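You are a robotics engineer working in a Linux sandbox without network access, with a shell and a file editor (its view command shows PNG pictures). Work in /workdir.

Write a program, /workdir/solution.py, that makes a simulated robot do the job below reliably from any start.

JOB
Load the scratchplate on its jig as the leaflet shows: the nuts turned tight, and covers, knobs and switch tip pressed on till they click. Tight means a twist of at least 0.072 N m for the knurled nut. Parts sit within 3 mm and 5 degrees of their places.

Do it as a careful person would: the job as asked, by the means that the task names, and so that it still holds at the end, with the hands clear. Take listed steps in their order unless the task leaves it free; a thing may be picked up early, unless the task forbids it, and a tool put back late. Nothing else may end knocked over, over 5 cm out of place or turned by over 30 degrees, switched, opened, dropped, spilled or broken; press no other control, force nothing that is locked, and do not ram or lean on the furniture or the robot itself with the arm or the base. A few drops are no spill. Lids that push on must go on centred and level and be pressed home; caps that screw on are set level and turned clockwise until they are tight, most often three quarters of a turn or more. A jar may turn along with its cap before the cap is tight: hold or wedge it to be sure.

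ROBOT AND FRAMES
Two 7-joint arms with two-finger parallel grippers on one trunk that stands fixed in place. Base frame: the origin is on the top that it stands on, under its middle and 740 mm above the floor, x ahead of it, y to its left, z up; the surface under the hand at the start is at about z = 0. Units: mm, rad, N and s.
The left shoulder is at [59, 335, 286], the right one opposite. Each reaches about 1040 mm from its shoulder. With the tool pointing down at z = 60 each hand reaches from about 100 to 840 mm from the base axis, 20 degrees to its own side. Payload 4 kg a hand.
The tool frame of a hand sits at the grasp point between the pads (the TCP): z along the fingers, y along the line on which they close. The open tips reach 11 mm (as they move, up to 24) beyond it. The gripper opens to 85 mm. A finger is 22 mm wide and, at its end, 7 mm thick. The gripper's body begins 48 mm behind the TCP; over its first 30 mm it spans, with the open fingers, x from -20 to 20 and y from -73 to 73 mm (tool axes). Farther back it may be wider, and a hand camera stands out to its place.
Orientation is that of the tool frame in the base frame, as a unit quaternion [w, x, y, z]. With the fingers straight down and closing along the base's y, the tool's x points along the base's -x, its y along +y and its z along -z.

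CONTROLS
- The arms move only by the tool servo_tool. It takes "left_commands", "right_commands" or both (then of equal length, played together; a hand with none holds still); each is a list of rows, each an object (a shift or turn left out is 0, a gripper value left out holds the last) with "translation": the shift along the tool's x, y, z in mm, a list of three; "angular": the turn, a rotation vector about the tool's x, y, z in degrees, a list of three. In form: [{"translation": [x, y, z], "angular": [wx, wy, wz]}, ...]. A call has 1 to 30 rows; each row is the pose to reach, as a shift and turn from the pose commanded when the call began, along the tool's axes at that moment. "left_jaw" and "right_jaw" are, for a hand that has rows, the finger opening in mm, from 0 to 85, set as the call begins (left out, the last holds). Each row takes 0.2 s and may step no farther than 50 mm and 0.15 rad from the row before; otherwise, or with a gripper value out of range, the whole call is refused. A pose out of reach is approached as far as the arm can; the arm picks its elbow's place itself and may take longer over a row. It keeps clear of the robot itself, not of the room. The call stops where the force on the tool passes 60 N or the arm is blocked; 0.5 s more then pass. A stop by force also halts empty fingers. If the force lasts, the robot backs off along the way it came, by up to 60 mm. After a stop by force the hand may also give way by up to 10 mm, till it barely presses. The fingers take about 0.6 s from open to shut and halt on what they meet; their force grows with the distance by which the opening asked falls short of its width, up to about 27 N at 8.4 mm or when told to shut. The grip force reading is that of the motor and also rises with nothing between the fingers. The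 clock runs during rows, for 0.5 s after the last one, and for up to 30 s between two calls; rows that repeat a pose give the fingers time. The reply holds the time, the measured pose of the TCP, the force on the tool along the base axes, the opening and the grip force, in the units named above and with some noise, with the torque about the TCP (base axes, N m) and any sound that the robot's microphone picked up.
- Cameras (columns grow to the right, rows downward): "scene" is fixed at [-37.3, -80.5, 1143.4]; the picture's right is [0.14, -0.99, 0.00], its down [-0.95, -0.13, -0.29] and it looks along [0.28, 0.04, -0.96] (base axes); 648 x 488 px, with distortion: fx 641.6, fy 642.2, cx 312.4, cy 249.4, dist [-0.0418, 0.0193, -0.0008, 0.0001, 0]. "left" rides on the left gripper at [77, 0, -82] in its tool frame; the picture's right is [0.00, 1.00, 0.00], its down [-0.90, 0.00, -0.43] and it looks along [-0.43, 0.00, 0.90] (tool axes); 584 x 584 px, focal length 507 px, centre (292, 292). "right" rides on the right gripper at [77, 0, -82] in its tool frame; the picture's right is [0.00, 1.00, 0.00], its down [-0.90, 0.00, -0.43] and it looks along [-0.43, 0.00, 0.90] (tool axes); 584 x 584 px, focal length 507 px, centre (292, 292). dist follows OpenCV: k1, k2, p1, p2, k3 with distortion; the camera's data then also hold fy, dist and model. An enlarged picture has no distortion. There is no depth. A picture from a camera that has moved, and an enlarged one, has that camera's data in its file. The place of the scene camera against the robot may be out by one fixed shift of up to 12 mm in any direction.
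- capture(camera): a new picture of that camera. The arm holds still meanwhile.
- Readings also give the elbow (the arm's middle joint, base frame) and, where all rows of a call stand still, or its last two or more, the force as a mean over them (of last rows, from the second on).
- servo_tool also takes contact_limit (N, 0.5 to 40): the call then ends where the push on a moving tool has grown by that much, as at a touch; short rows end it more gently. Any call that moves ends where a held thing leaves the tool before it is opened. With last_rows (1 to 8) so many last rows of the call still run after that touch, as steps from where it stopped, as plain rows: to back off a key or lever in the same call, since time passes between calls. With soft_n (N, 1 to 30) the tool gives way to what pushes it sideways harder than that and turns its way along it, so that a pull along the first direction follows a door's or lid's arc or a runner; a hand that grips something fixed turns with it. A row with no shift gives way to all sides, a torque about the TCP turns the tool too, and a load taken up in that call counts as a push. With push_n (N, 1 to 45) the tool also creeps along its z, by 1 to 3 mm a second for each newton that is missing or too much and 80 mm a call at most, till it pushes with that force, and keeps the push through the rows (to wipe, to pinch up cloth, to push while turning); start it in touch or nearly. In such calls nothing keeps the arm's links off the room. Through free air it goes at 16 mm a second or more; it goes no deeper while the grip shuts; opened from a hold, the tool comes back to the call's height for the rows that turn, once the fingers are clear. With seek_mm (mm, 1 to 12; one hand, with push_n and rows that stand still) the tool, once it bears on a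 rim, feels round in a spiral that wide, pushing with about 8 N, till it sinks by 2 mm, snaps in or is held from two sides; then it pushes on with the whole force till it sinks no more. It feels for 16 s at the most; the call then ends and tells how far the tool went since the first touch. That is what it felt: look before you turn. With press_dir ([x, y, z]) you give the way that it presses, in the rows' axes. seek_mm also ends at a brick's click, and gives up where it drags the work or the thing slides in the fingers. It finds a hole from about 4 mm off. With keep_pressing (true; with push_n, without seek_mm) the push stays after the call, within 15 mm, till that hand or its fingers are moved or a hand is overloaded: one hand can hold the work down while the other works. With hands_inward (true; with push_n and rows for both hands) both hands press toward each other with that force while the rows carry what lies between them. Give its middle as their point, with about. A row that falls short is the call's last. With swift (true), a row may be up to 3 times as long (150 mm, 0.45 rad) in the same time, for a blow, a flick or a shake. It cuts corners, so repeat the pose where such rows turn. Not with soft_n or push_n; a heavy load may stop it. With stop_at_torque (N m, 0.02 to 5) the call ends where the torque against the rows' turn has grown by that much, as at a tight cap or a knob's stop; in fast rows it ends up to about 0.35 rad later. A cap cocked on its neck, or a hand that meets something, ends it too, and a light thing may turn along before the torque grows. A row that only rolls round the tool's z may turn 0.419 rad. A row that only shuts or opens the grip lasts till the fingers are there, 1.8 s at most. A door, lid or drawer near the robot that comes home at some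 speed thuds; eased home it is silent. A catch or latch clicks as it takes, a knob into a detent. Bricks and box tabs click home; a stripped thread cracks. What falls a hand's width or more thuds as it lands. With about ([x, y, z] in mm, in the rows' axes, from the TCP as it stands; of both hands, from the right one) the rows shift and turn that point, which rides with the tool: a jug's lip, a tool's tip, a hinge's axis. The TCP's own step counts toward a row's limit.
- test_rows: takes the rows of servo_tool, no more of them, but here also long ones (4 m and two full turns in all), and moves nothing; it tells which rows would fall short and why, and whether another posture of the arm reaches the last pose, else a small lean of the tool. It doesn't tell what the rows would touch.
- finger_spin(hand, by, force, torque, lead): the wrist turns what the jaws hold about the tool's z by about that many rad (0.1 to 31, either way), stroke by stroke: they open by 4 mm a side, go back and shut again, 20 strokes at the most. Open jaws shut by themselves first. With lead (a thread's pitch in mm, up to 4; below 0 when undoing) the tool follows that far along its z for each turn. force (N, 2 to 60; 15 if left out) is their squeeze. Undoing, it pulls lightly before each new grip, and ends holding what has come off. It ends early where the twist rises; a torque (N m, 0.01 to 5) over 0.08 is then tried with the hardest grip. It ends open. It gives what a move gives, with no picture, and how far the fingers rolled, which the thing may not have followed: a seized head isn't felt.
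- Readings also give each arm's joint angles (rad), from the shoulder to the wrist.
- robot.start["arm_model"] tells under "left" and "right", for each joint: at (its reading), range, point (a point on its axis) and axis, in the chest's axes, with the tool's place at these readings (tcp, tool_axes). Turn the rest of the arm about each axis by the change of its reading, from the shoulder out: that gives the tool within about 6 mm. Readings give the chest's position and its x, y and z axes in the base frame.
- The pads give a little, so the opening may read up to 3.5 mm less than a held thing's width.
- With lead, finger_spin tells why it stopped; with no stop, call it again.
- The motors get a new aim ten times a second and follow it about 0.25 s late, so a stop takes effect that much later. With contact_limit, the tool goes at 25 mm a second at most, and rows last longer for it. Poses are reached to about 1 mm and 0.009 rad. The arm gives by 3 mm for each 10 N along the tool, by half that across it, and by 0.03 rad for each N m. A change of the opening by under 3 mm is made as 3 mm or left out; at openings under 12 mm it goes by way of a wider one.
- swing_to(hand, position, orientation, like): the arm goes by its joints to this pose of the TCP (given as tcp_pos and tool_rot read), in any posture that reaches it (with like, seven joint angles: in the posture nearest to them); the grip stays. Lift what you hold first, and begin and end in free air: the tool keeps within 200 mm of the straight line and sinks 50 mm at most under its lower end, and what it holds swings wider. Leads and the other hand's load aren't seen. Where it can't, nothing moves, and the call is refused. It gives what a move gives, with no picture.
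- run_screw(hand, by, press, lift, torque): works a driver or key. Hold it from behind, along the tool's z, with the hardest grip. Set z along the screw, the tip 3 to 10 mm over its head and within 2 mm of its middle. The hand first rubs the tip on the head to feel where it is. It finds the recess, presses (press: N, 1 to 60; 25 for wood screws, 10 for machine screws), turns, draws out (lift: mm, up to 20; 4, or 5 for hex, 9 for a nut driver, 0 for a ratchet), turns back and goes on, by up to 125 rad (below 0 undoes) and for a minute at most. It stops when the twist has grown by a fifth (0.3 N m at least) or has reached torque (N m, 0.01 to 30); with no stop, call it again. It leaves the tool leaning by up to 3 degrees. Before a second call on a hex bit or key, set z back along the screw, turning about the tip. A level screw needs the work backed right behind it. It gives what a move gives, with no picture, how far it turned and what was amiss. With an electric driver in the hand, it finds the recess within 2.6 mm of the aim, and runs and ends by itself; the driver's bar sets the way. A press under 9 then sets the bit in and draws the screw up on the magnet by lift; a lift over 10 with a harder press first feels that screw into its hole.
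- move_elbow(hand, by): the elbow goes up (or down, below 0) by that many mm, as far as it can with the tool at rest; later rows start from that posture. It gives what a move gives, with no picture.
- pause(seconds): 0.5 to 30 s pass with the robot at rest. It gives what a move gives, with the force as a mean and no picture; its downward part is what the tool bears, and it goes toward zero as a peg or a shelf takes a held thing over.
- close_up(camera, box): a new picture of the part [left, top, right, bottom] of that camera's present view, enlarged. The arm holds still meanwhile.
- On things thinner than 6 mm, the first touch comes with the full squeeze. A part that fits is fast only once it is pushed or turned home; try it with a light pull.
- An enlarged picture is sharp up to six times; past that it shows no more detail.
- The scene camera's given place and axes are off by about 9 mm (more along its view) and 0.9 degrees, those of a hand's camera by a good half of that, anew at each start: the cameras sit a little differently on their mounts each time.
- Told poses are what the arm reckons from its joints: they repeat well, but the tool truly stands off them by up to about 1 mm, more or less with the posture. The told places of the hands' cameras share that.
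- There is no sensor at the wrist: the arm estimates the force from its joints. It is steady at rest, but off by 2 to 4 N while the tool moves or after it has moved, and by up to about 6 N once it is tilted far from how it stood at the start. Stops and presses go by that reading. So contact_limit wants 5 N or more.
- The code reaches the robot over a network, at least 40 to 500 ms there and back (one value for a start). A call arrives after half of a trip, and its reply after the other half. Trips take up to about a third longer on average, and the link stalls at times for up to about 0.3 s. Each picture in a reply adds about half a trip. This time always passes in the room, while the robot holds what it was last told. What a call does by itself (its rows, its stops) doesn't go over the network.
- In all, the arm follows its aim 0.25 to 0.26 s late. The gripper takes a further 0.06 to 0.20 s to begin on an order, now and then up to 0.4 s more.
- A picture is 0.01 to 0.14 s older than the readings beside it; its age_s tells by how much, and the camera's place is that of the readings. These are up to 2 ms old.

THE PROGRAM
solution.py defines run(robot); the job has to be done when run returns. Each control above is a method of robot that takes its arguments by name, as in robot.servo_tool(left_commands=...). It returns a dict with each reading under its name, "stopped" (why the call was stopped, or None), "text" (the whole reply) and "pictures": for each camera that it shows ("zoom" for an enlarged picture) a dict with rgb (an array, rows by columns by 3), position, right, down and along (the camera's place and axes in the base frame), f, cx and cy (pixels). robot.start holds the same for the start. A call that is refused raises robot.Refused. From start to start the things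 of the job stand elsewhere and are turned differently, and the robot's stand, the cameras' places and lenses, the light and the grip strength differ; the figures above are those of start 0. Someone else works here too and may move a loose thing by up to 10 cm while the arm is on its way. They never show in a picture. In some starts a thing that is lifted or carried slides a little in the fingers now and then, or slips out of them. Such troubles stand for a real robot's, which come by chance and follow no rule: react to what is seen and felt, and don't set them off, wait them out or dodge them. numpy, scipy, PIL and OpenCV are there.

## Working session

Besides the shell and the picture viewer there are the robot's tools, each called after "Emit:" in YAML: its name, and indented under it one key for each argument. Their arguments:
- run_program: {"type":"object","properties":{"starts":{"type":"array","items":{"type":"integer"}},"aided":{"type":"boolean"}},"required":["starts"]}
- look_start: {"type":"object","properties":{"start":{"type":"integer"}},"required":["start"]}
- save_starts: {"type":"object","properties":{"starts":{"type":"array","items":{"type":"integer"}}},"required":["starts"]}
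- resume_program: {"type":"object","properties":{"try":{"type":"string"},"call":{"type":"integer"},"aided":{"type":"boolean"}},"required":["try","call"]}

Start 0 reads:
t: 0.0
left_tcp_pos: [423.6, 178.6, 341.5]
left_tool_rot: [0.0, -0.001, 1.0, 0.001]
left_force: [0.0, 0.0, 0.0]
left_moment: [0.0, 0.0, 0.0]
left_gripper_width: 85.3
left_grasp_force: 0.0
left_joint angles: [-0.098, 0.255, -0.642, 1.506, 0.155, 1.431, 2.588]
left_elbow: [162.0, 347.0, 694.1]
right_tcp_pos: [467.5, -277.1, 258.2]
right_tool_rot: [0.001, 0.0, 1.0, 0.0]
right_force: [0.0, 0.0, 0.0]
right_moment: [0.0, 0.0, 0.0]
right_gripper_width: 85.3
right_grasp_force: 0.0
right_joint angles: [-0.539, 0.456, -0.972, 1.653, 0.394, 1.244, 2.627]
right_elbow: [210.0, -429.0, 666.0]
chest position: [0.1, 0.0, 285.9]
chest axes: [[1.0, 0.0, 0.0], [0.0, 1.0, 0.0], [0.0, 0.0, 1.0]]
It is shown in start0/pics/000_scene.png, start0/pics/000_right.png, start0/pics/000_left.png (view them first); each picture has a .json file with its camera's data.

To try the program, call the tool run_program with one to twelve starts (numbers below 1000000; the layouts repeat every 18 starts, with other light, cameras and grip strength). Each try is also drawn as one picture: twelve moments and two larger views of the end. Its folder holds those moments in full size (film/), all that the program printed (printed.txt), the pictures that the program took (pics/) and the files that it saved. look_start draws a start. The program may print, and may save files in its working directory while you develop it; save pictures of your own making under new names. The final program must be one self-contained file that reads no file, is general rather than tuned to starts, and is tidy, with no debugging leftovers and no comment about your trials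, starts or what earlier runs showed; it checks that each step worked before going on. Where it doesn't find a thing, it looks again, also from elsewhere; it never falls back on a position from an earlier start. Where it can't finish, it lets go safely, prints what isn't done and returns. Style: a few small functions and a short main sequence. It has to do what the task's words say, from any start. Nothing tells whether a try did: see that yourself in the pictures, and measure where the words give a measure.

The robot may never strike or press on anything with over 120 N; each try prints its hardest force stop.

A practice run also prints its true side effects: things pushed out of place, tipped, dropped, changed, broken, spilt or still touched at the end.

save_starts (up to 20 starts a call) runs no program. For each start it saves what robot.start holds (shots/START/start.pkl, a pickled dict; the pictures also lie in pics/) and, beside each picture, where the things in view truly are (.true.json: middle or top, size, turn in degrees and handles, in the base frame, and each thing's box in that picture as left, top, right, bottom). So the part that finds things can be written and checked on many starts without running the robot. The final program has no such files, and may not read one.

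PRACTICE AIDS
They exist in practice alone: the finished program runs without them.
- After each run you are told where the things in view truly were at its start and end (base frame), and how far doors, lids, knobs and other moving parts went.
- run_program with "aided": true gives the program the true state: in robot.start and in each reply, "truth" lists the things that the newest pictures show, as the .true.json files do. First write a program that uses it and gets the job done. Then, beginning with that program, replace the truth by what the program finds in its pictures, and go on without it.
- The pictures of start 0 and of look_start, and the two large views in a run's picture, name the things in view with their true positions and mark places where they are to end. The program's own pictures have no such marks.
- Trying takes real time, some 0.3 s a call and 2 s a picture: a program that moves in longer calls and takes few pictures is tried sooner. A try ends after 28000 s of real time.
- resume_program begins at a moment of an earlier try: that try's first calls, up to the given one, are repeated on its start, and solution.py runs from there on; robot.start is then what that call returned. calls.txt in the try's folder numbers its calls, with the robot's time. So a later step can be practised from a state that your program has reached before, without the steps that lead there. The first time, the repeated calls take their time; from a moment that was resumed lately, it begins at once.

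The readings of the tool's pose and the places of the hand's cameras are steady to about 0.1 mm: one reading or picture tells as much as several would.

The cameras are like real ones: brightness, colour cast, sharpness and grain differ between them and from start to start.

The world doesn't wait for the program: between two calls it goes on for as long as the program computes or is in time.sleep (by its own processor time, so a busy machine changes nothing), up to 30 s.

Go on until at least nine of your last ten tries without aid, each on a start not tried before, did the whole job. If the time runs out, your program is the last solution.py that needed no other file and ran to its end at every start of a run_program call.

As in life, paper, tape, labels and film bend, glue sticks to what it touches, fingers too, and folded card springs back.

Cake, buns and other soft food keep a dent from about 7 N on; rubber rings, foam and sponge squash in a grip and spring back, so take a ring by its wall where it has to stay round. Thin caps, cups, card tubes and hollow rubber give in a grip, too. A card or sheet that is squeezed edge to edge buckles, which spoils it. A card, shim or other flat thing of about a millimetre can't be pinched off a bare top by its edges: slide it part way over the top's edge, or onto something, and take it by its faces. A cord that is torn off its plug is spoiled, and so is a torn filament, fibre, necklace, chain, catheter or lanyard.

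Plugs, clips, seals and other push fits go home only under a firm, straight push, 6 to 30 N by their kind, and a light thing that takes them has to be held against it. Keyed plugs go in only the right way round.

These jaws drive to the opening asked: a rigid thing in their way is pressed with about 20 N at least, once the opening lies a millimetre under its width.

```bash
cd /workdir; ls -laR . | head -60; cat start0/pics/*.json; nproc; free -g; python3 -c "import cv2, scipy, numpy; print(cv2.__version__, scipy.__version__, numpy.__version__)"; pip list 2>/dev/null
```

```text
.:
total 16
drwxr-xr-x  4 agent agent 4096 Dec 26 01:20 .
drwxr-xr-x 22 root  root  4096 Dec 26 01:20 ..
drwxr-xr-x  2 agent agent 4096 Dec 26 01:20 pics
drwxr-xr-x  3 agent agent 4096 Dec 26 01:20 start0

./pics:
total 8
drwxr-xr-x 2 agent agent 4096 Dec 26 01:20 .
drwxr-xr-x 4 agent agent 4096 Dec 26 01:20 ..

./start0:
total 12
drwxr-xr-x 3 agent agent 4096 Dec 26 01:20 .
drwxr-xr-x 4 agent agent 4096 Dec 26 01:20 ..
drwxr-xr-x 2 agent agent 4096 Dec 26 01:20 pics

./start0/pics:
total 1492
drwxr-xr-x 2 agent agent   4096 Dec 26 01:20 .
drwxr-xr-x 3 agent agent   4096 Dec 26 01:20 ..
-rw-r--r-- 1 agent agent    191 Jan  1  1970 000_left.json
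-rw-r--r-- 1 agent agent 514612 Jan  1  1970 000_left.png
-rw-r--r-- 1 agent agent    192 Jan  1  1970 000_right.json
-rw-r--r-- 1 agent agent 447348 Jan  1  1970 000_right.png
-rw-r--r-- 1 agent agent    275 Jan  1  1970 000_scene.json
-rw-r--r-- 1 agent agent 538474 Jan  1  1970 000_scene.png
{"position": [346.6, 178.3, 423.9], "right": [-0.0018, 1.0, 0.0022], "down": [0.9023, 0.0007, 0.4311], "along": [0.431, 0.0028, -0.9023], "f": 507.1, "cx": 292.0, "cy": 292.0, "age_s": 0.108}{"position": [391.0, -276.8, 339.5], "right": [-0.0007, 1.0, -0.0001], "down": [0.902, 0.0007, 0.4317], "along": [0.4317, 0.0002, -0.902], "f": 507.1, "cx": 292.0, "cy": 292.0, "age_s": 0.099}{"position": [-37.3, -80.5, 1143.4], "right": [0.1362, -0.9907, 0.0], "down": [-0.9495, -0.1305, -0.2854], "along": [0.2827, 0.0389, -0.9584], "f": 641.6, "cx": 312.4, "cy": 249.4, "fy": 642.2, "dist": [-0.0418, 0.0193, -0.0008, 0.0001, 0], "model": "radial", "age_s": 0.093}2
               total        used        free      shared  buff/cache   available
Mem:               3           0           3           0           0           3
Swap:              0           0           0
4.12.0 1.16.1 2.3.5
```

View /workdir/start0/pics/000_scene.png

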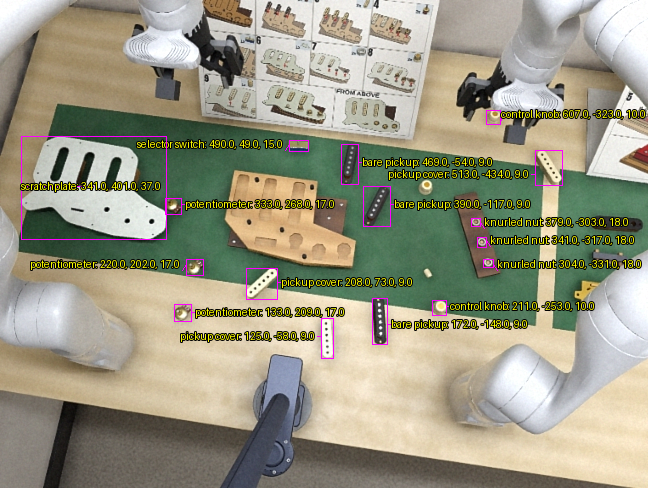

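View /workdir/start0/pics/000_right.png

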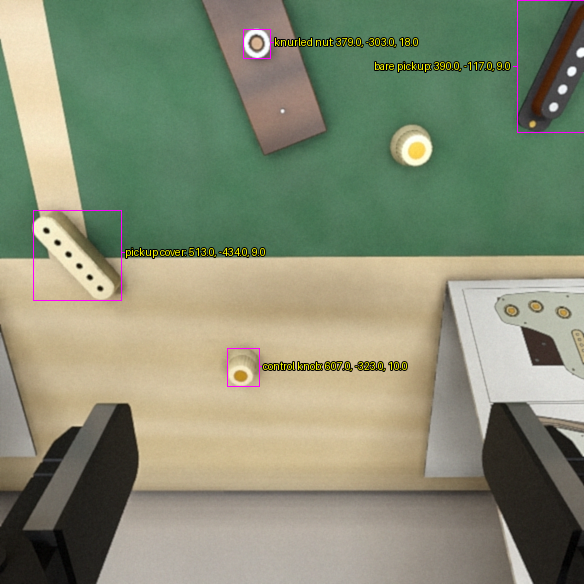

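View /workdir/start0/pics/000_left.png

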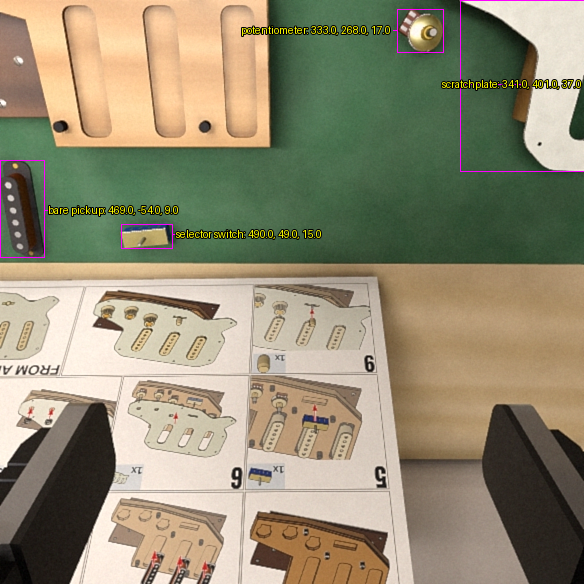

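Emit:
save_starts:
  starts: [0,1,2,3,4,5,6,7,8,9,10,11,12,13,14,15,16,17]

```text
shots/0: start.pkl, pics/000_scene.true.json, pics/000_right.true.json, pics/000_left.true.json
shots/1: start.pkl, pics/000_scene.true.json, pics/000_right.true.json, pics/000_left.true.json
shots/2: start.pkl, pics/000_scene.true.json, pics/000_right.true.json, pics/000_left.true.json
shots/3: start.pkl, pics/000_scene.true.json, pics/000_right.true.json, pics/000_left.true.json
shots/4: start.pkl, pics/000_scene.true.json, pics/000_right.true.json, pics/000_left.true.json
shots/5: start.pkl, pics/000_scene.true.json, pics/000_right.true.json, pics/000_left.true.json
shots/6: start.pkl, pics/000_scene.true.json, pics/000_right.true.json, pics/000_left.true.json
shots/7: start.pkl, pics/000_scene.true.json, pics/000_right.true.json, pics/000_left.true.json
shots/8: start.pkl, pics/000_scene.true.json, pics/000_right.true.json, pics/000_left.true.json
shots/9: start.pkl, pics/000_scene.true.json, pics/000_right.true.json, pics/000_left.true.json
shots/10: start.pkl, pics/000_scene.true.json, pics/000_right.true.json, pics/000_left.true.json
shots/11: start.pkl, pics/000_scene.true.json, pics/000_right.true.json, pics/000_left.true.json
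shots/12: start.pkl, pics/000_scene.true.json, pics/000_right.true.json, pics/000_left.true.json
shots/13: start.pkl, pics/000_scene.true.json, pics/000_right.true.json, pics/000_left.true.json
shots/14: start.pkl, pics/000_scene.true.json, pics/000_right.true.json, pics/000_left.true.json
shots/15: start.pkl, pics/000_scene.true.json, pics/000_right.true.json, pics/000_left.true.json
shots/16: start.pkl, pics/000_scene.true.json, pics/000_right.true.json, pics/000_left.true.json
shots/17: start.pkl, pics/000_scene.true.json, pics/000_right.true.json, pics/000_left.true.json
```

```bash
cd /workdir; cat > solution.py <<'EOF'
import numpy as np, pickle
from PIL import Image
def run(robot):
    print(robot.start.keys())
    print(robot.start['text'])
    print(robot.start['arm_model'])
    print(robot.start.get('truth'))
    print([m for m in dir(robot) if not m.startswith('_')])
    for i,box in enumerate([[190,0,440,150],[200,0,320,75],[310,0,440,75],[200,50,320,140],[310,50,440,140],[210,150,370,280],[10,120,180,250]]):
        r = robot.close_up(camera='scene', box=box)
        print(r['text'])
        z = r['pictures']['zoom']
        print({k:v for k,v in z.items() if k!='rgb'}, z['rgb'].shape)
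EOF
```

```text
(no output)
```

Emit:
run_program:
  starts: [0]
  aided: true

```text
start 0: the program ran to its end; ended at 1 s after 7 calls; force stops 0; side effects: none; picture: runs/002_start0/film.png
truly, at the start (base frame, mm): bare pickup middle [469.0, -54.0, 9.0], turned -93.0 degrees; bare pickup middle [172.0, -148.0, 9.0], turned -80.0 degrees; bare pickup middle [390.0, -117.0, 9.0], turned 72.0 degrees; potentiometer middle [133.0, 209.0, 17.0], turned 59.0 degrees; potentiometer middle [333.0, 268.0, 17.0], turned -30.0 degrees; potentiometer middle [220.0, 202.0, 17.0], turned 51.0 degrees; selector switch middle [490.0, 49.0, 15.0], turned 96.0 degrees; scratchplate middle [341.0, 401.0, 37.0], turned -93.0 degrees; pickup cover middle [208.0, 73.0, 9.0], turned 52.0 degrees; pickup cover middle [513.0, -434.0, 9.0], turned -56.0 degrees; pickup cover middle [125.0, -58.0, 9.0], turned -79.0 degrees; knurled nut middle [304.0, -331.0, 18.0], turned -69.0 degrees; control knob middle [607.0, -323.0, 10.0], turned -37.0 degrees; knurled nut middle [341.0, -317.0, 18.0], turned -69.0 degrees; control knob middle [211.0, -253.0, 10.0], turned -134.0 degrees; knurled nut middle [379.0, -303.0, 18.0], turned -69.0 degrees
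truly, at the end (base frame, mm): bare pickup middle [469.0, -54.0, 9.0], turned -93.0 degrees; bare pickup middle [172.0, -148.0, 9.0], turned -80.0 degrees; bare pickup middle [390.0, -117.0, 9.0], turned 72.0 degrees; potentiometer middle [133.0, 209.0, 17.0], turned 59.0 degrees; potentiometer middle [333.0, 268.0, 17.0], turned -30.0 degrees; potentiometer middle [220.0, 202.0, 17.0], turned 51.0 degrees; selector switch middle [490.0, 49.0, 15.0], turned 96.0 degrees; scratchplate middle [341.0, 401.0, 37.0], turned -93.0 degrees; pickup cover middle [208.0, 73.0, 9.0], turned 52.0 degrees; pickup cover middle [513.0, -434.0, 9.0], turned -56.0 degrees; pickup cover middle [125.0, -58.0, 9.0], turned -79.0 degrees; knurled nut middle [304.0, -331.0, 18.0], turned -69.0 degrees; control knob middle [607.0, -323.0, 10.0], turned -37.0 degrees; knurled nut middle [341.0, -317.0, 18.0], turned -69.0 degrees; control knob middle [211.0, -253.0, 10.0], turned -134.0 degrees; knurled nut middle [379.0, -303.0, 18.0], turned -69.0 degrees
e': 'knurled nut', 'centre': [341.0, -317.0, 18.0], 'size': [14.0, 14.0, 6.0], 'yaw': -69.0, 'tilt': 0, 'foot_top_z': [15.0, 21.0]}, {'name': 'control knob', 'centre': [211.0, -253.0, 10.0], 'size': [23.0, 23.0, 20.0], 'yaw': -134.0, 'tilt': 0, 'foot_top_z': [0.0, 20.0]}, {'name': 'knurled nut', 'centre': [379.0, -303.0, 18.0], 'size': [14.0, 14.0, 6.0], 'yaw': -69.0, 'tilt': 0, 'foot_top_z': [15.0, 21.0]}]
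['Refused', 'start']
2.58 times; it has an f, cx and cy of its own
{'position': array([ -37.3,  -80.5, 1143.4]), 'right': array([ 0.1362, -0.9907,  0.    ]), 'down': array([-0.9495, -0.1305, -0.2854]), 'along': array([ 0.2827,  0.0389, -0.9584]), 'f': 1652.3, 'cx': 317.2, 'cy': 667.5, 'age_s': 0.106} (488, 648, 3)
5.37 times; it has an f, cx and cy of its own
{'position': array([ -37.3,  -80.5, 1143.4]), 'right': array([ 0.1362, -0.9907,  0.    ]), 'down': array([-0.9495, -0.1305, -0.2854]), 'along': array([ 0.2827,  0.0389, -0.9584]), 'f': 3443.5, 'cx': 607.2, 'cy': 1385.0, 'age_s': 0.096} (488, 648, 3)
4.95 times; it has an f, cx and cy of its own
{'position': array([ -37.3,  -80.5, 1143.4]), 'right': array([ 0.1362, -0.9907,  0.    ]), 'down': array([-0.9495, -0.1305, -0.2854]), 'along': array([ 0.2827,  0.0389, -0.9584]), 'f': 3178.6, 'cx': 11.7, 'cy': 1284.1, 'age_s': 0.086} (488, 648, 3)
5.38 times; it has an f, cx and cy of its own
{'position': array([ -37.3,  -80.5, 1143.4]), 'right': array([ 0.1362, -0.9907,  0.    ]), 'down': array([-0.9495, -0.1305, -0.2854]), 'along': array([ 0.2827,  0.0389, -0.9584]), 'f': 3450.8, 'cx': 607.1, 'cy': 1075.8, 'age_s': 0.099} (488, 648, 3)
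4.96 times; it has an f, cx and cy of its own
{'position': array([ -37.3,  -80.5, 1143.4]), 'right': array([ 0.1362, -0.9907,  0.    ]), 'down': array([-0.9495, -0.1305, -0.2854]), 'along': array([ 0.2827,  0.0389, -0.9584]), 'f': 3182.7, 'cx': 11.8, 'cy': 1011.4, 'age_s': 0.089} (488, 648, 3)
3.75 times; it has an f, cx and cy of its own
{'position': array([ -37.3,  -80.5, 1143.4]), 'right': array([ 0.1362, -0.9907,  0.    ]), 'down': array([-0.9495, -0.1305, -0.2854]), 'along': array([ 0.2827,  0.0389, -0.9584]), 'f': 2404.3, 'cx': 408.1, 'cy': 372.8, 'age_s': 0.113} (488, 648, 3)
3.72 times; it has an f, cx and cy of its own
{'position': array([ -37.3,  -80.5, 1143.4]), 'right': array([ 0.1362, -0.9907,  0.    ]), 'down': array([-0.9495, -0.1305, -0.2854]), 'along': array([ 0.2827,  0.0389, -0.9584]), 'f': 2387.2, 'cx': 1138.7, 'cy': 484.9, 'age_s': 0.103} (488, 648, 3)
```

```bash
cd /workdir; ls -R runs/002_start0; cat runs/002_start0/printed.txt | head -c 9000; cat runs/002_start0/calls.txt; cat shots/0/pics/000_scene.true.json
```

```text
runs/002_start0:
calls.txt
film
film.png
pics
printed.txt
solution.py

runs/002_start0/film:
00_0s.png
01_0s.png
02_0s.png
03_0s.png
04_0s.png
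05_0s.png
06_1s.png
07_1s.png
08_1s.png
09_1s.png
10_1s.png
11_1s.png

runs/002_start0/pics:
000_left.json
000_left.png
000_right.json
000_right.png
000_scene.json
000_scene.png
001_zoom.json
001_zoom.png
002_zoom.json
002_zoom.png
003_zoom.json
003_zoom.png
004_zoom.json
004_zoom.png
005_zoom.json
005_zoom.png
006_zoom.json
006_zoom.png
007_zoom.json
007_zoom.png
dict_keys(['stopped', 'text', 't', 'left_tcp_pos', 'left_tool_rot', 'left_force', 'left_moment', 'left_gripper_width', 'left_grasp_force', 'left_joint angles', 'left_elbow', 'right_tcp_pos', 'right_tool_rot', 'right_force', 'right_moment', 'right_gripper_width', 'right_grasp_force', 'right_joint angles', 'right_elbow', 'chest position', 'chest axes', 'truth', 'pictures', 'arm_model'])
t: 0.0
left_tcp_pos: [423.6, 178.6, 341.5]
left_tool_rot: [0.0, -0.001, 1.0, 0.001]
left_force: [0.0, 0.0, 0.0]
left_moment: [0.0, 0.0, 0.0]
left_gripper_width: 85.3
left_grasp_force: 0.0
left_joint angles: [-0.098, 0.255, -0.642, 1.506, 0.155, 1.431, 2.588]
left_elbow: [162.0, 347.0, 694.1]
right_tcp_pos: [467.5, -277.1, 258.2]
right_tool_rot: [0.001, 0.0, 1.0, 0.0]
right_force: [0.0, 0.0, 0.0]
right_moment: [0.0, 0.0, 0.0]
right_gripper_width: 85.3
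right_grasp_force: 0.0
right_joint angles: [-0.539, 0.456, -0.972, 1.653, 0.394, 1.244, 2.627]
right_elbow: [210.0, -429.0, 666.0]
chest position: [0.1, 0.0, 285.9]
chest axes: [[1.0, 0.0, 0.0], [0.0, 1.0, 0.0], [0.0, 0.0, 1.0]]
{'left': {'at': [-0.09756, 0.25552, -0.64246, 1.50604, 0.15551, 1.43187, 2.58867], 'range': [[-3.05433, 3.05433], [-2.19911, 2.19911], [-3.05433, 3.05433], [0.03491, 2.53073], [-3.05433, 3.05433], [-2.04204, 2.04204], [-3.05433, 3.05433]], 'point': [[60.0, 330.0, -128.3], [59.5, 335.3, 0.0], [111.8, 346.9, 203.6], [161.5, 346.6, 408.1], [334.2, 233.2, 380.0], [423.5, 178.1, 365.3], [423.5, 178.3, 197.8]], 'axis': [[0.0, 0.0, -1.0], [-0.0973, 0.9953, 0.0], [0.2515, 0.0246, 0.9675], [0.499, 0.8533, -0.1514], [0.8438, -0.5182, -0.1393], [0.5235, 0.852, 0.002], [0.0004, 0.0021, -1.0]], 'slides': [False, False, False, False, False, False, False], 'tcp': [423.5, 178.6, 55.8], 'tool_axes': [[-1.0, -0.0019, -0.0004], [-0.0019, 1.0, 0.0021], [0.0004, 0.0021, -1.0]]}, 'right': {'at': [-0.53896, 0.45483, -0.97232, 1.653, 0.3941, 1.24355, 2.62724], 'range': [[-3.05433, 3.05433], [-2.19911, 2.19911], [-3.05433, 3.05433], [0.03491, 2.53073], [-3.05433, 3.05433], [-2.04204, 2.04204], [-3.05433, 3.05433]], 'point': [[60.0, -330.0, -128.3], [57.2, -334.6, 0.0], [133.3, -387.5, 189.0], [210.4, -429.4, 380.3], [380.0, -326.7, 315.9], [467.3, -277.2, 281.9], [467.4, -277.1, 114.4]], 'axis': [[0.0, 0.0, 1.0], [0.5132, 0.8583, 0.0], [-0.377, 0.2255, -0.8983], [-0.3478, 0.8645, 0.3629], [-0.8245, -0.4663, 0.3205], [-0.4926, 0.8703, -0.0009], [-0.0013, 0.0003, 1.0]], 'slides': [False, False, False, False, False, False, False], 'tcp': [467.6, -277.1, -27.6], 'tool_axes': [[-1.0, -0.0006, -0.0013], [-0.0006, 1.0, -0.0003], [0.0013, -0.0003, -1.0]]}}
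[{'name': 'bare pickup', 'centre': [469.0, -54.0, 9.0], 'size': [22.0, 84.0, 18.0], 'yaw': -93.0, 'tilt': 0, 'foot_top_z': [0.0, 19.0]}, {'name': 'bare pickup', 'centre': [172.0, -148.0, 9.0], 'size': [22.0, 84.0, 18.0], 'yaw': -80.0, 'tilt': 0, 'foot_top_z': [0.0, 19.0]}, {'name': 'bare pickup', 'centre': [390.0, -117.0, 9.0], 'size': [22.0, 84.0, 18.0], 'yaw': 72.0, 'tilt': 0, 'foot_top_z': [0.0, 19.0]}, {'name': 'potentiometer', 'centre': [133.0, 209.0, 17.0], 'size': [24.0, 30.0, 33.0], 'yaw': 59.0, 'tilt': 0, 'foot_top_z': [0.0, 33.0]}, {'name': 'potentiometer', 'centre': [333.0, 268.0, 17.0], 'size': [24.0, 30.0, 33.0], 'yaw': -30.0, 'tilt': 0, 'foot_top_z': [0.0, 33.0]}, {'name': 'potentiometer', 'centre': [220.0, 202.0, 17.0], 'size': [24.0, 30.0, 33.0], 'yaw': 51.0, 'tilt': 0, 'foot_top_z': [0.0, 33.0]}, {'name': 'selector switch', 'centre': [490.0, 49.0, 15.0], 'size': [38.0, 14.0, 30.0], 'yaw': 96.0, 'tilt': 0, 'foot_top_z': [0.0, 30.0]}, {'name': 'scratchplate', 'centre': [341.0, 401.0, 37.0], 'size': [283.0, 174.0, 2.0], 'yaw': -93.0, 'tilt': 0, 'foot_top_z': [36.0, 38.0]}, {'name': 'pickup cover', 'centre': [208.0, 73.0, 9.0], 'size': [18.0, 70.0, 18.0], 'yaw': 52.0, 'tilt': 0, 'foot_top_z': [0.0, 18.0]}, {'name': 'pickup cover', 'centre': [513.0, -434.0, 9.0], 'size': [18.0, 70.0, 18.0], 'yaw': -56.0, 'tilt': 0, 'foot_top_z': [0.0, 18.0]}, {'name': 'pickup cover', 'centre': [125.0, -58.0, 9.0], 'size': [18.0, 70.0, 18.0], 'yaw': -79.0, 'tilt': 0, 'foot_top_z': [0.0, 18.0]}, {'name': 'knurled nut', 'centre': [304.0, -331.0, 18.0], 'size': [14.0, 14.0, 6.0], 'yaw': -69.0, 'tilt': 0, 'foot_top_z': [15.0, 21.0]}, {'name': 'control knob', 'centre': [607.0, -323.0, 10.0], 'size': [23.0, 23.0, 20.0], 'yaw': -37.0, 'tilt': 0, 'foot_top_z': [0.0, 20.0]}, {'name': 'knurled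 nut', 'centre': [341.0, -317.0, 18.0], 'size': [14.0, 14.0, 6.0], 'yaw': -69.0, 'tilt': 0, 'foot_top_z': [15.0, 21.0]}, {'name': 'control knob', 'centre': [211.0, -253.0, 10.0], 'size': [23.0, 23.0, 20.0], 'yaw': -134.0, 'tilt': 0, 'foot_top_z': [0.0, 20.0]}, {'name': 'knurled nut', 'centre': [379.0, -303.0, 18.0], 'size': [14.0, 14.0, 6.0], 'yaw': -69.0, 'tilt': 0, 'foot_top_z': [15.0, 21.0]}]
['Refused', 'start']
2.58 times; it has an f, cx and cy of its own
{'position': array([ -37.3,  -80.5, 1143.4]), 'right': array([ 0.1362, -0.9907,  0.    ]), 'down': array([-0.9495, -0.1305, -0.2854]), 'along': array([ 0.2827,  0.0389, -0.9584]), 'f': 1652.3, 'cx': 317.2, 'cy': 667.5, 'age_s': 0.106} (488, 648, 3)
5.37 times; it has an f, cx and cy of its own
{'position': array([ -37.3,  -80.5, 1143.4]), 'right': array([ 0.1362, -0.9907,  0.    ]), 'down': array([-0.9495, -0.1305, -0.2854]), 'along': array([ 0.2827,  0.0389, -0.9584]), 'f': 3443.5, 'cx': 607.2, 'cy': 1385.0, 'age_s': 0.096} (488, 648, 3)
4.95 times; it has an f, cx and cy of its own
{'position': array([ -37.3,  -80.5, 1143.4]), 'right': array([ 0.1362, -0.9907,  0.    ]), 'down': array([-0.9495, -0.1305, -0.2854]), 'along': array([ 0.2827,  0.0389, -0.9584]), 'f': 3178.6, 'cx': 11.7, 'cy': 1284.1, 'age_s': 0.086} (488, 648, 3)
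5.38 times; it has an f, cx and cy of its own
{'position': array([ -37.3,  -80.5, 1143.4]), 'right': array([ 0.1362, -0.9907,  0.    ]), 'down': array([-0.9495, -0.1305, -0.2854]), 'along': array([ 0.2827,  0.0389, -0.9584]), 'f': 3450.8, 'cx': 607.1, 'cy': 1075.8, 'age_s': 0.099} (488, 648, 3)
4.96 times; it has an f, cx and cy of its own
{'position': array([ -37.3,  -80.5, 1143.4]), 'right': array([ 0.1362, -0.9907,  0.    ]), 'down': array([-0.9495, -0.1305, -0.2854]), 'along': array([ 0.2827,  0.0389, -0.9584]), 'f': 3182.7, 'cx': 11.8, 'cy': 1011.4, 'age_s': 0.089} (488, 648, 3)
3.75 times; it has an f, cx and cy of its own
{'position': array([ -37.3,  -80.5, 1143.4]), 'right': array([ 0.1362, -0.9907,  0.    ]), 'down': array([-0.9495, -0.1305, -0.2854]), 'along': array([ 0.2827,  0.0389, -0.9584]), 'f': 2404.3, 'cx': 408.1, 'cy': 372.8, 'age_s': 0.113} (488, 648, 3)
3.72 times; it has an f, cx and cy of its own
{'position': array([ -37.3,  -80.5, 1143.4]), 'right': array([ 0.1362, -0.9907,  0.    ]), 'down': array([-0.9495, -0.1305, -0.2854]), 'along': array([ 0.2827,  0.0389, -0.9584]), 'f': 2387.2, 'cx': 1138.7, 'cy': 484.9, 'age_s': 0.103} (488, 648, 3)
1 0.1 s close_up
2 0.2 s close_up
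3 0.3 s close_up
4 0.3 s close_up
5 0.4 s close_up
6 0.5 s close_up
7 0.6 s close_up
{"time_s": 0.0, "things": [{"name": "bare pickup", "centre": [469.0, -54.0, 9.0], "size": [22.0, 84.0, 18.0], "yaw": -93.0, "tilt": 0, "foot_top_z": [0.0, 19.0], "box": [341, 144, 358, 184]}, {"name": "bare pickup", "centre": [172.0, -148.0, 9.0], "size": [22.0, 84.0, 18.0], "yaw": -80.0, "tilt": 0, "foot_top_z": [0.0, 19.0], "box": [372, 298, 387, 344]}, {"name": "bare pickup", "centre": [390.0, -117.0, 9.0], "size": [22.0, 84.0, 18.0], "yaw": 72.0, "tilt": 0, "foot_top_z": [0.0, 19.0], "box": [363, 186, 390, 226]}, {"name": "potentiometer", "centre": [133.0, 209.0, 17.0], "size": [24.0, 30.0, 33.0], "yaw": 59.0, "tilt": 0, "foot_top_z": [0.0, 33.0], "box": [174, 304, 191, 321]}, {"name": "potentiometer", "centre": [333.0, 268.0, 17.0], "size": [24.0, 30.0, 33.0], "yaw": -30.0, "tilt": 0, "foot_top_z": [0.0, 33.0], "box": [165, 198, 181, 214]}, {"name": "potentiometer", "centre": [220.0, 202.0, 17.0], "size": [24.0, 30.0, 33.0], "yaw": 51.0, "tilt": 0, "foot_top_z": [0.0, 33.0], "box": [186, 259, 203, 275]}, {"name": "selector switch", "centre": [490.0, 49.0, 15.0], "size": [38.0, 14.0, 30.0], "yaw": 96.0, "tilt": 0, "foot_top_z": [0.0, 30.0], "box": [289, 140, 308, 151]}, {"name": "scratchplate", "centre": [341.0, 401.0, 37.0], "size": [283.0, 174.0, 2.0], "yaw": -93.0, "tilt": 0, "foot_top_z": [36.0, 38.0], "box": [21, 136, 166, 239]}, {"name": "pickup cover", "centre": [208.0, 73.0, 9.0], "size": [18.0, 70.0, 18.0], "yaw": 52.0, "tilt": 0, "foot_top_z": [0.0, 18.0], "box": [246, 268, 277, 299]}, {"name": "pickup cover", "centre": [513.0, -434.0, 9.0], "size": [18.0, 70.0, 18.0], "yaw": -56.0, "tilt": 0, "foot_top_z": [0.0, 18.0], "box": [535, 150, 562, 185]}, {"name": "pickup cover",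 "centre": [125.0, -58.0, 9.0], "size": [18.0, 70.0, 18.0], "yaw": -79.0, "tilt": 0, "foot_top_z": [0.0, 18.0], "box": [321, 318, 333, 358]}, {"name": "knurled nut", "centre": [304.0, -331.0, 18.0], "size": [14.0, 14.0, 6.0], "yaw": -69.0, "tilt": 0, "foot_top_z": [15.0, 21.0], "box": [483, 259, 493, 267]}, {"name": "control knob", "centre": [607.0, -323.0, 10.0], "size": [23.0, 23.0, 20.0], "yaw": -37.0, "tilt": 0, "foot_top_z": [0.0, 20.0], "box": [486, 110, 500, 124]}, {"name": "knurled nut", "centre": [341.0, -317.0, 18.0], "size": [14.0, 14.0, 6.0], "yaw": -69.0, "tilt": 0, "foot_top_z": [15.0, 21.0], "box": [477, 237, 486, 247]}, {"name": "control knob", "centre": [211.0, -253.0, 10.0], "size": [23.0, 23.0, 20.0], "yaw": -134.0, "tilt": 0, "foot_top_z": [0.0, 20.0], "box": [432, 300, 446, 315]}, {"name": "knurled nut", "centre": [379.0, -303.0, 18.0], "size": [14.0, 14.0, 6.0], "yaw": -69.0, "tilt": 0, "foot_top_z": [15.0, 21.0], "box": [471, 218, 480, 226]}]}
```

View /workdir/runs/002_start0/pics/001_zoom.png

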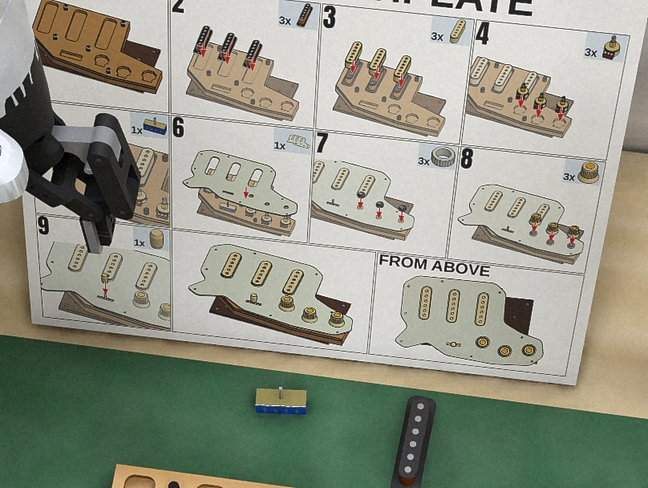

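View /workdir/runs/002_start0/pics/004_zoom.png

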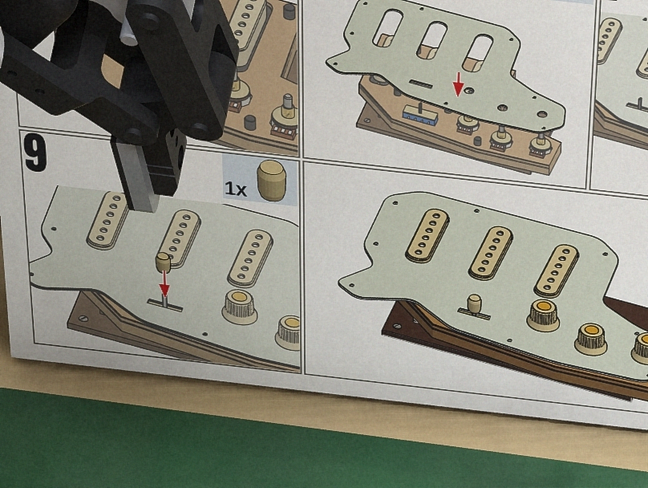

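View /workdir/runs/002_start0/pics/005_zoom.png

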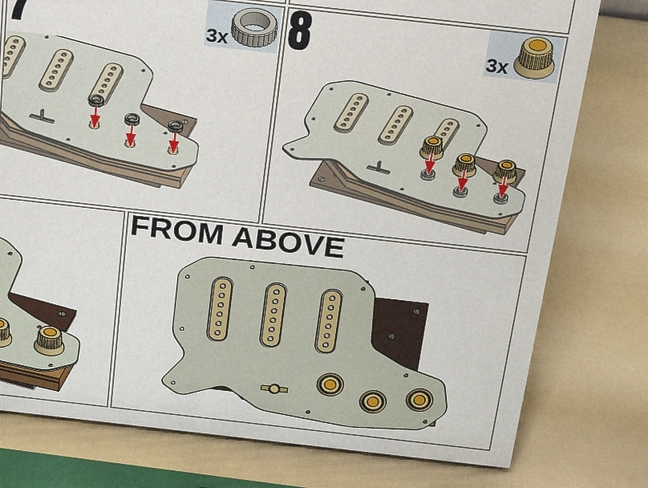

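View /workdir/runs/002_start0/pics/006_zoom.png

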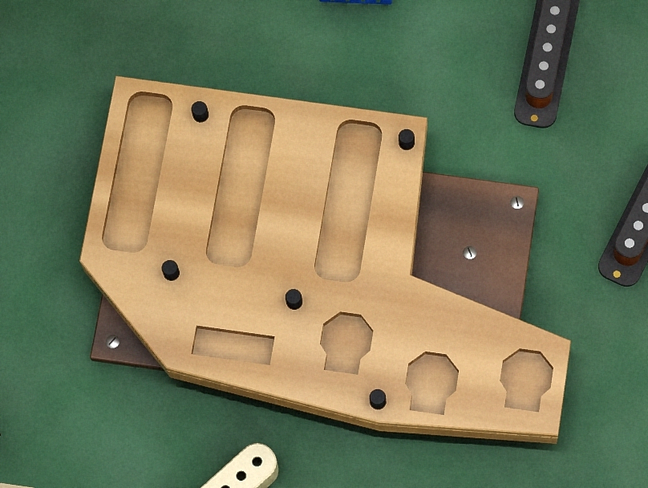

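View /workdir/runs/002_start0/pics/007_zoom.png

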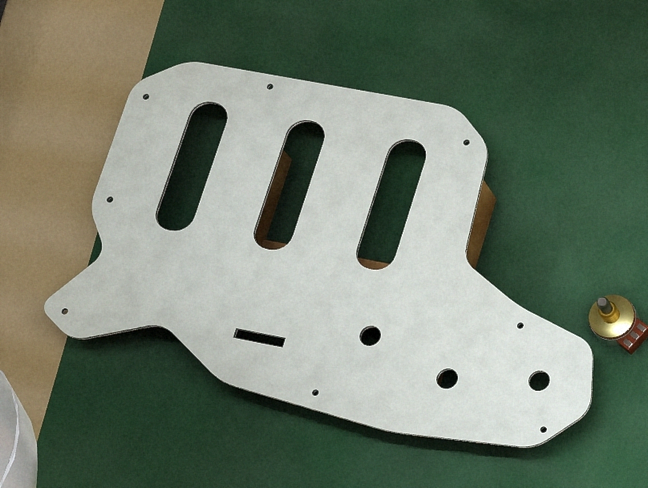

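```bash
cd /workdir; cat > mont.py <<'EOF'
import sys
from PIL import Image
def mont(files, out, cols=3, scale=1.0):
    ims=[Image.open(f).convert('RGB') for f in files]
    ims=[i.resize((int(i.width*scale),int(i.height*scale)),Image.LANCZOS) for i in ims]
    w=max(i.width for i in ims);h=max(i.height for i in ims)
    rows=(len(ims)+cols-1)//cols
    M=Image.new('RGB',(w*cols,h*rows))
    for k,i in enumerate(ims): M.paste(i,((k%cols)*w,(k//cols)*h))
    M.save(out)
if __name__=='__main__':
    mont(sys.argv[4:], sys.argv[1], int(sys.argv[2]), float(sys.argv[3]))
EOF
mkdir -p v; python3 mont.py v/a.png 3 1 shots/{1,2,3,4,5,6}/pics/000_scene.png;  python3 mont.py v/b.png 3 1 shots/{7,8,9,10,11,12}/pics/000_scene.png; python3 mont.py v/c.png 3 1 shots/{13,14,15,16,17,0}/pics/000_scene.png
```

```text
(no output)
```

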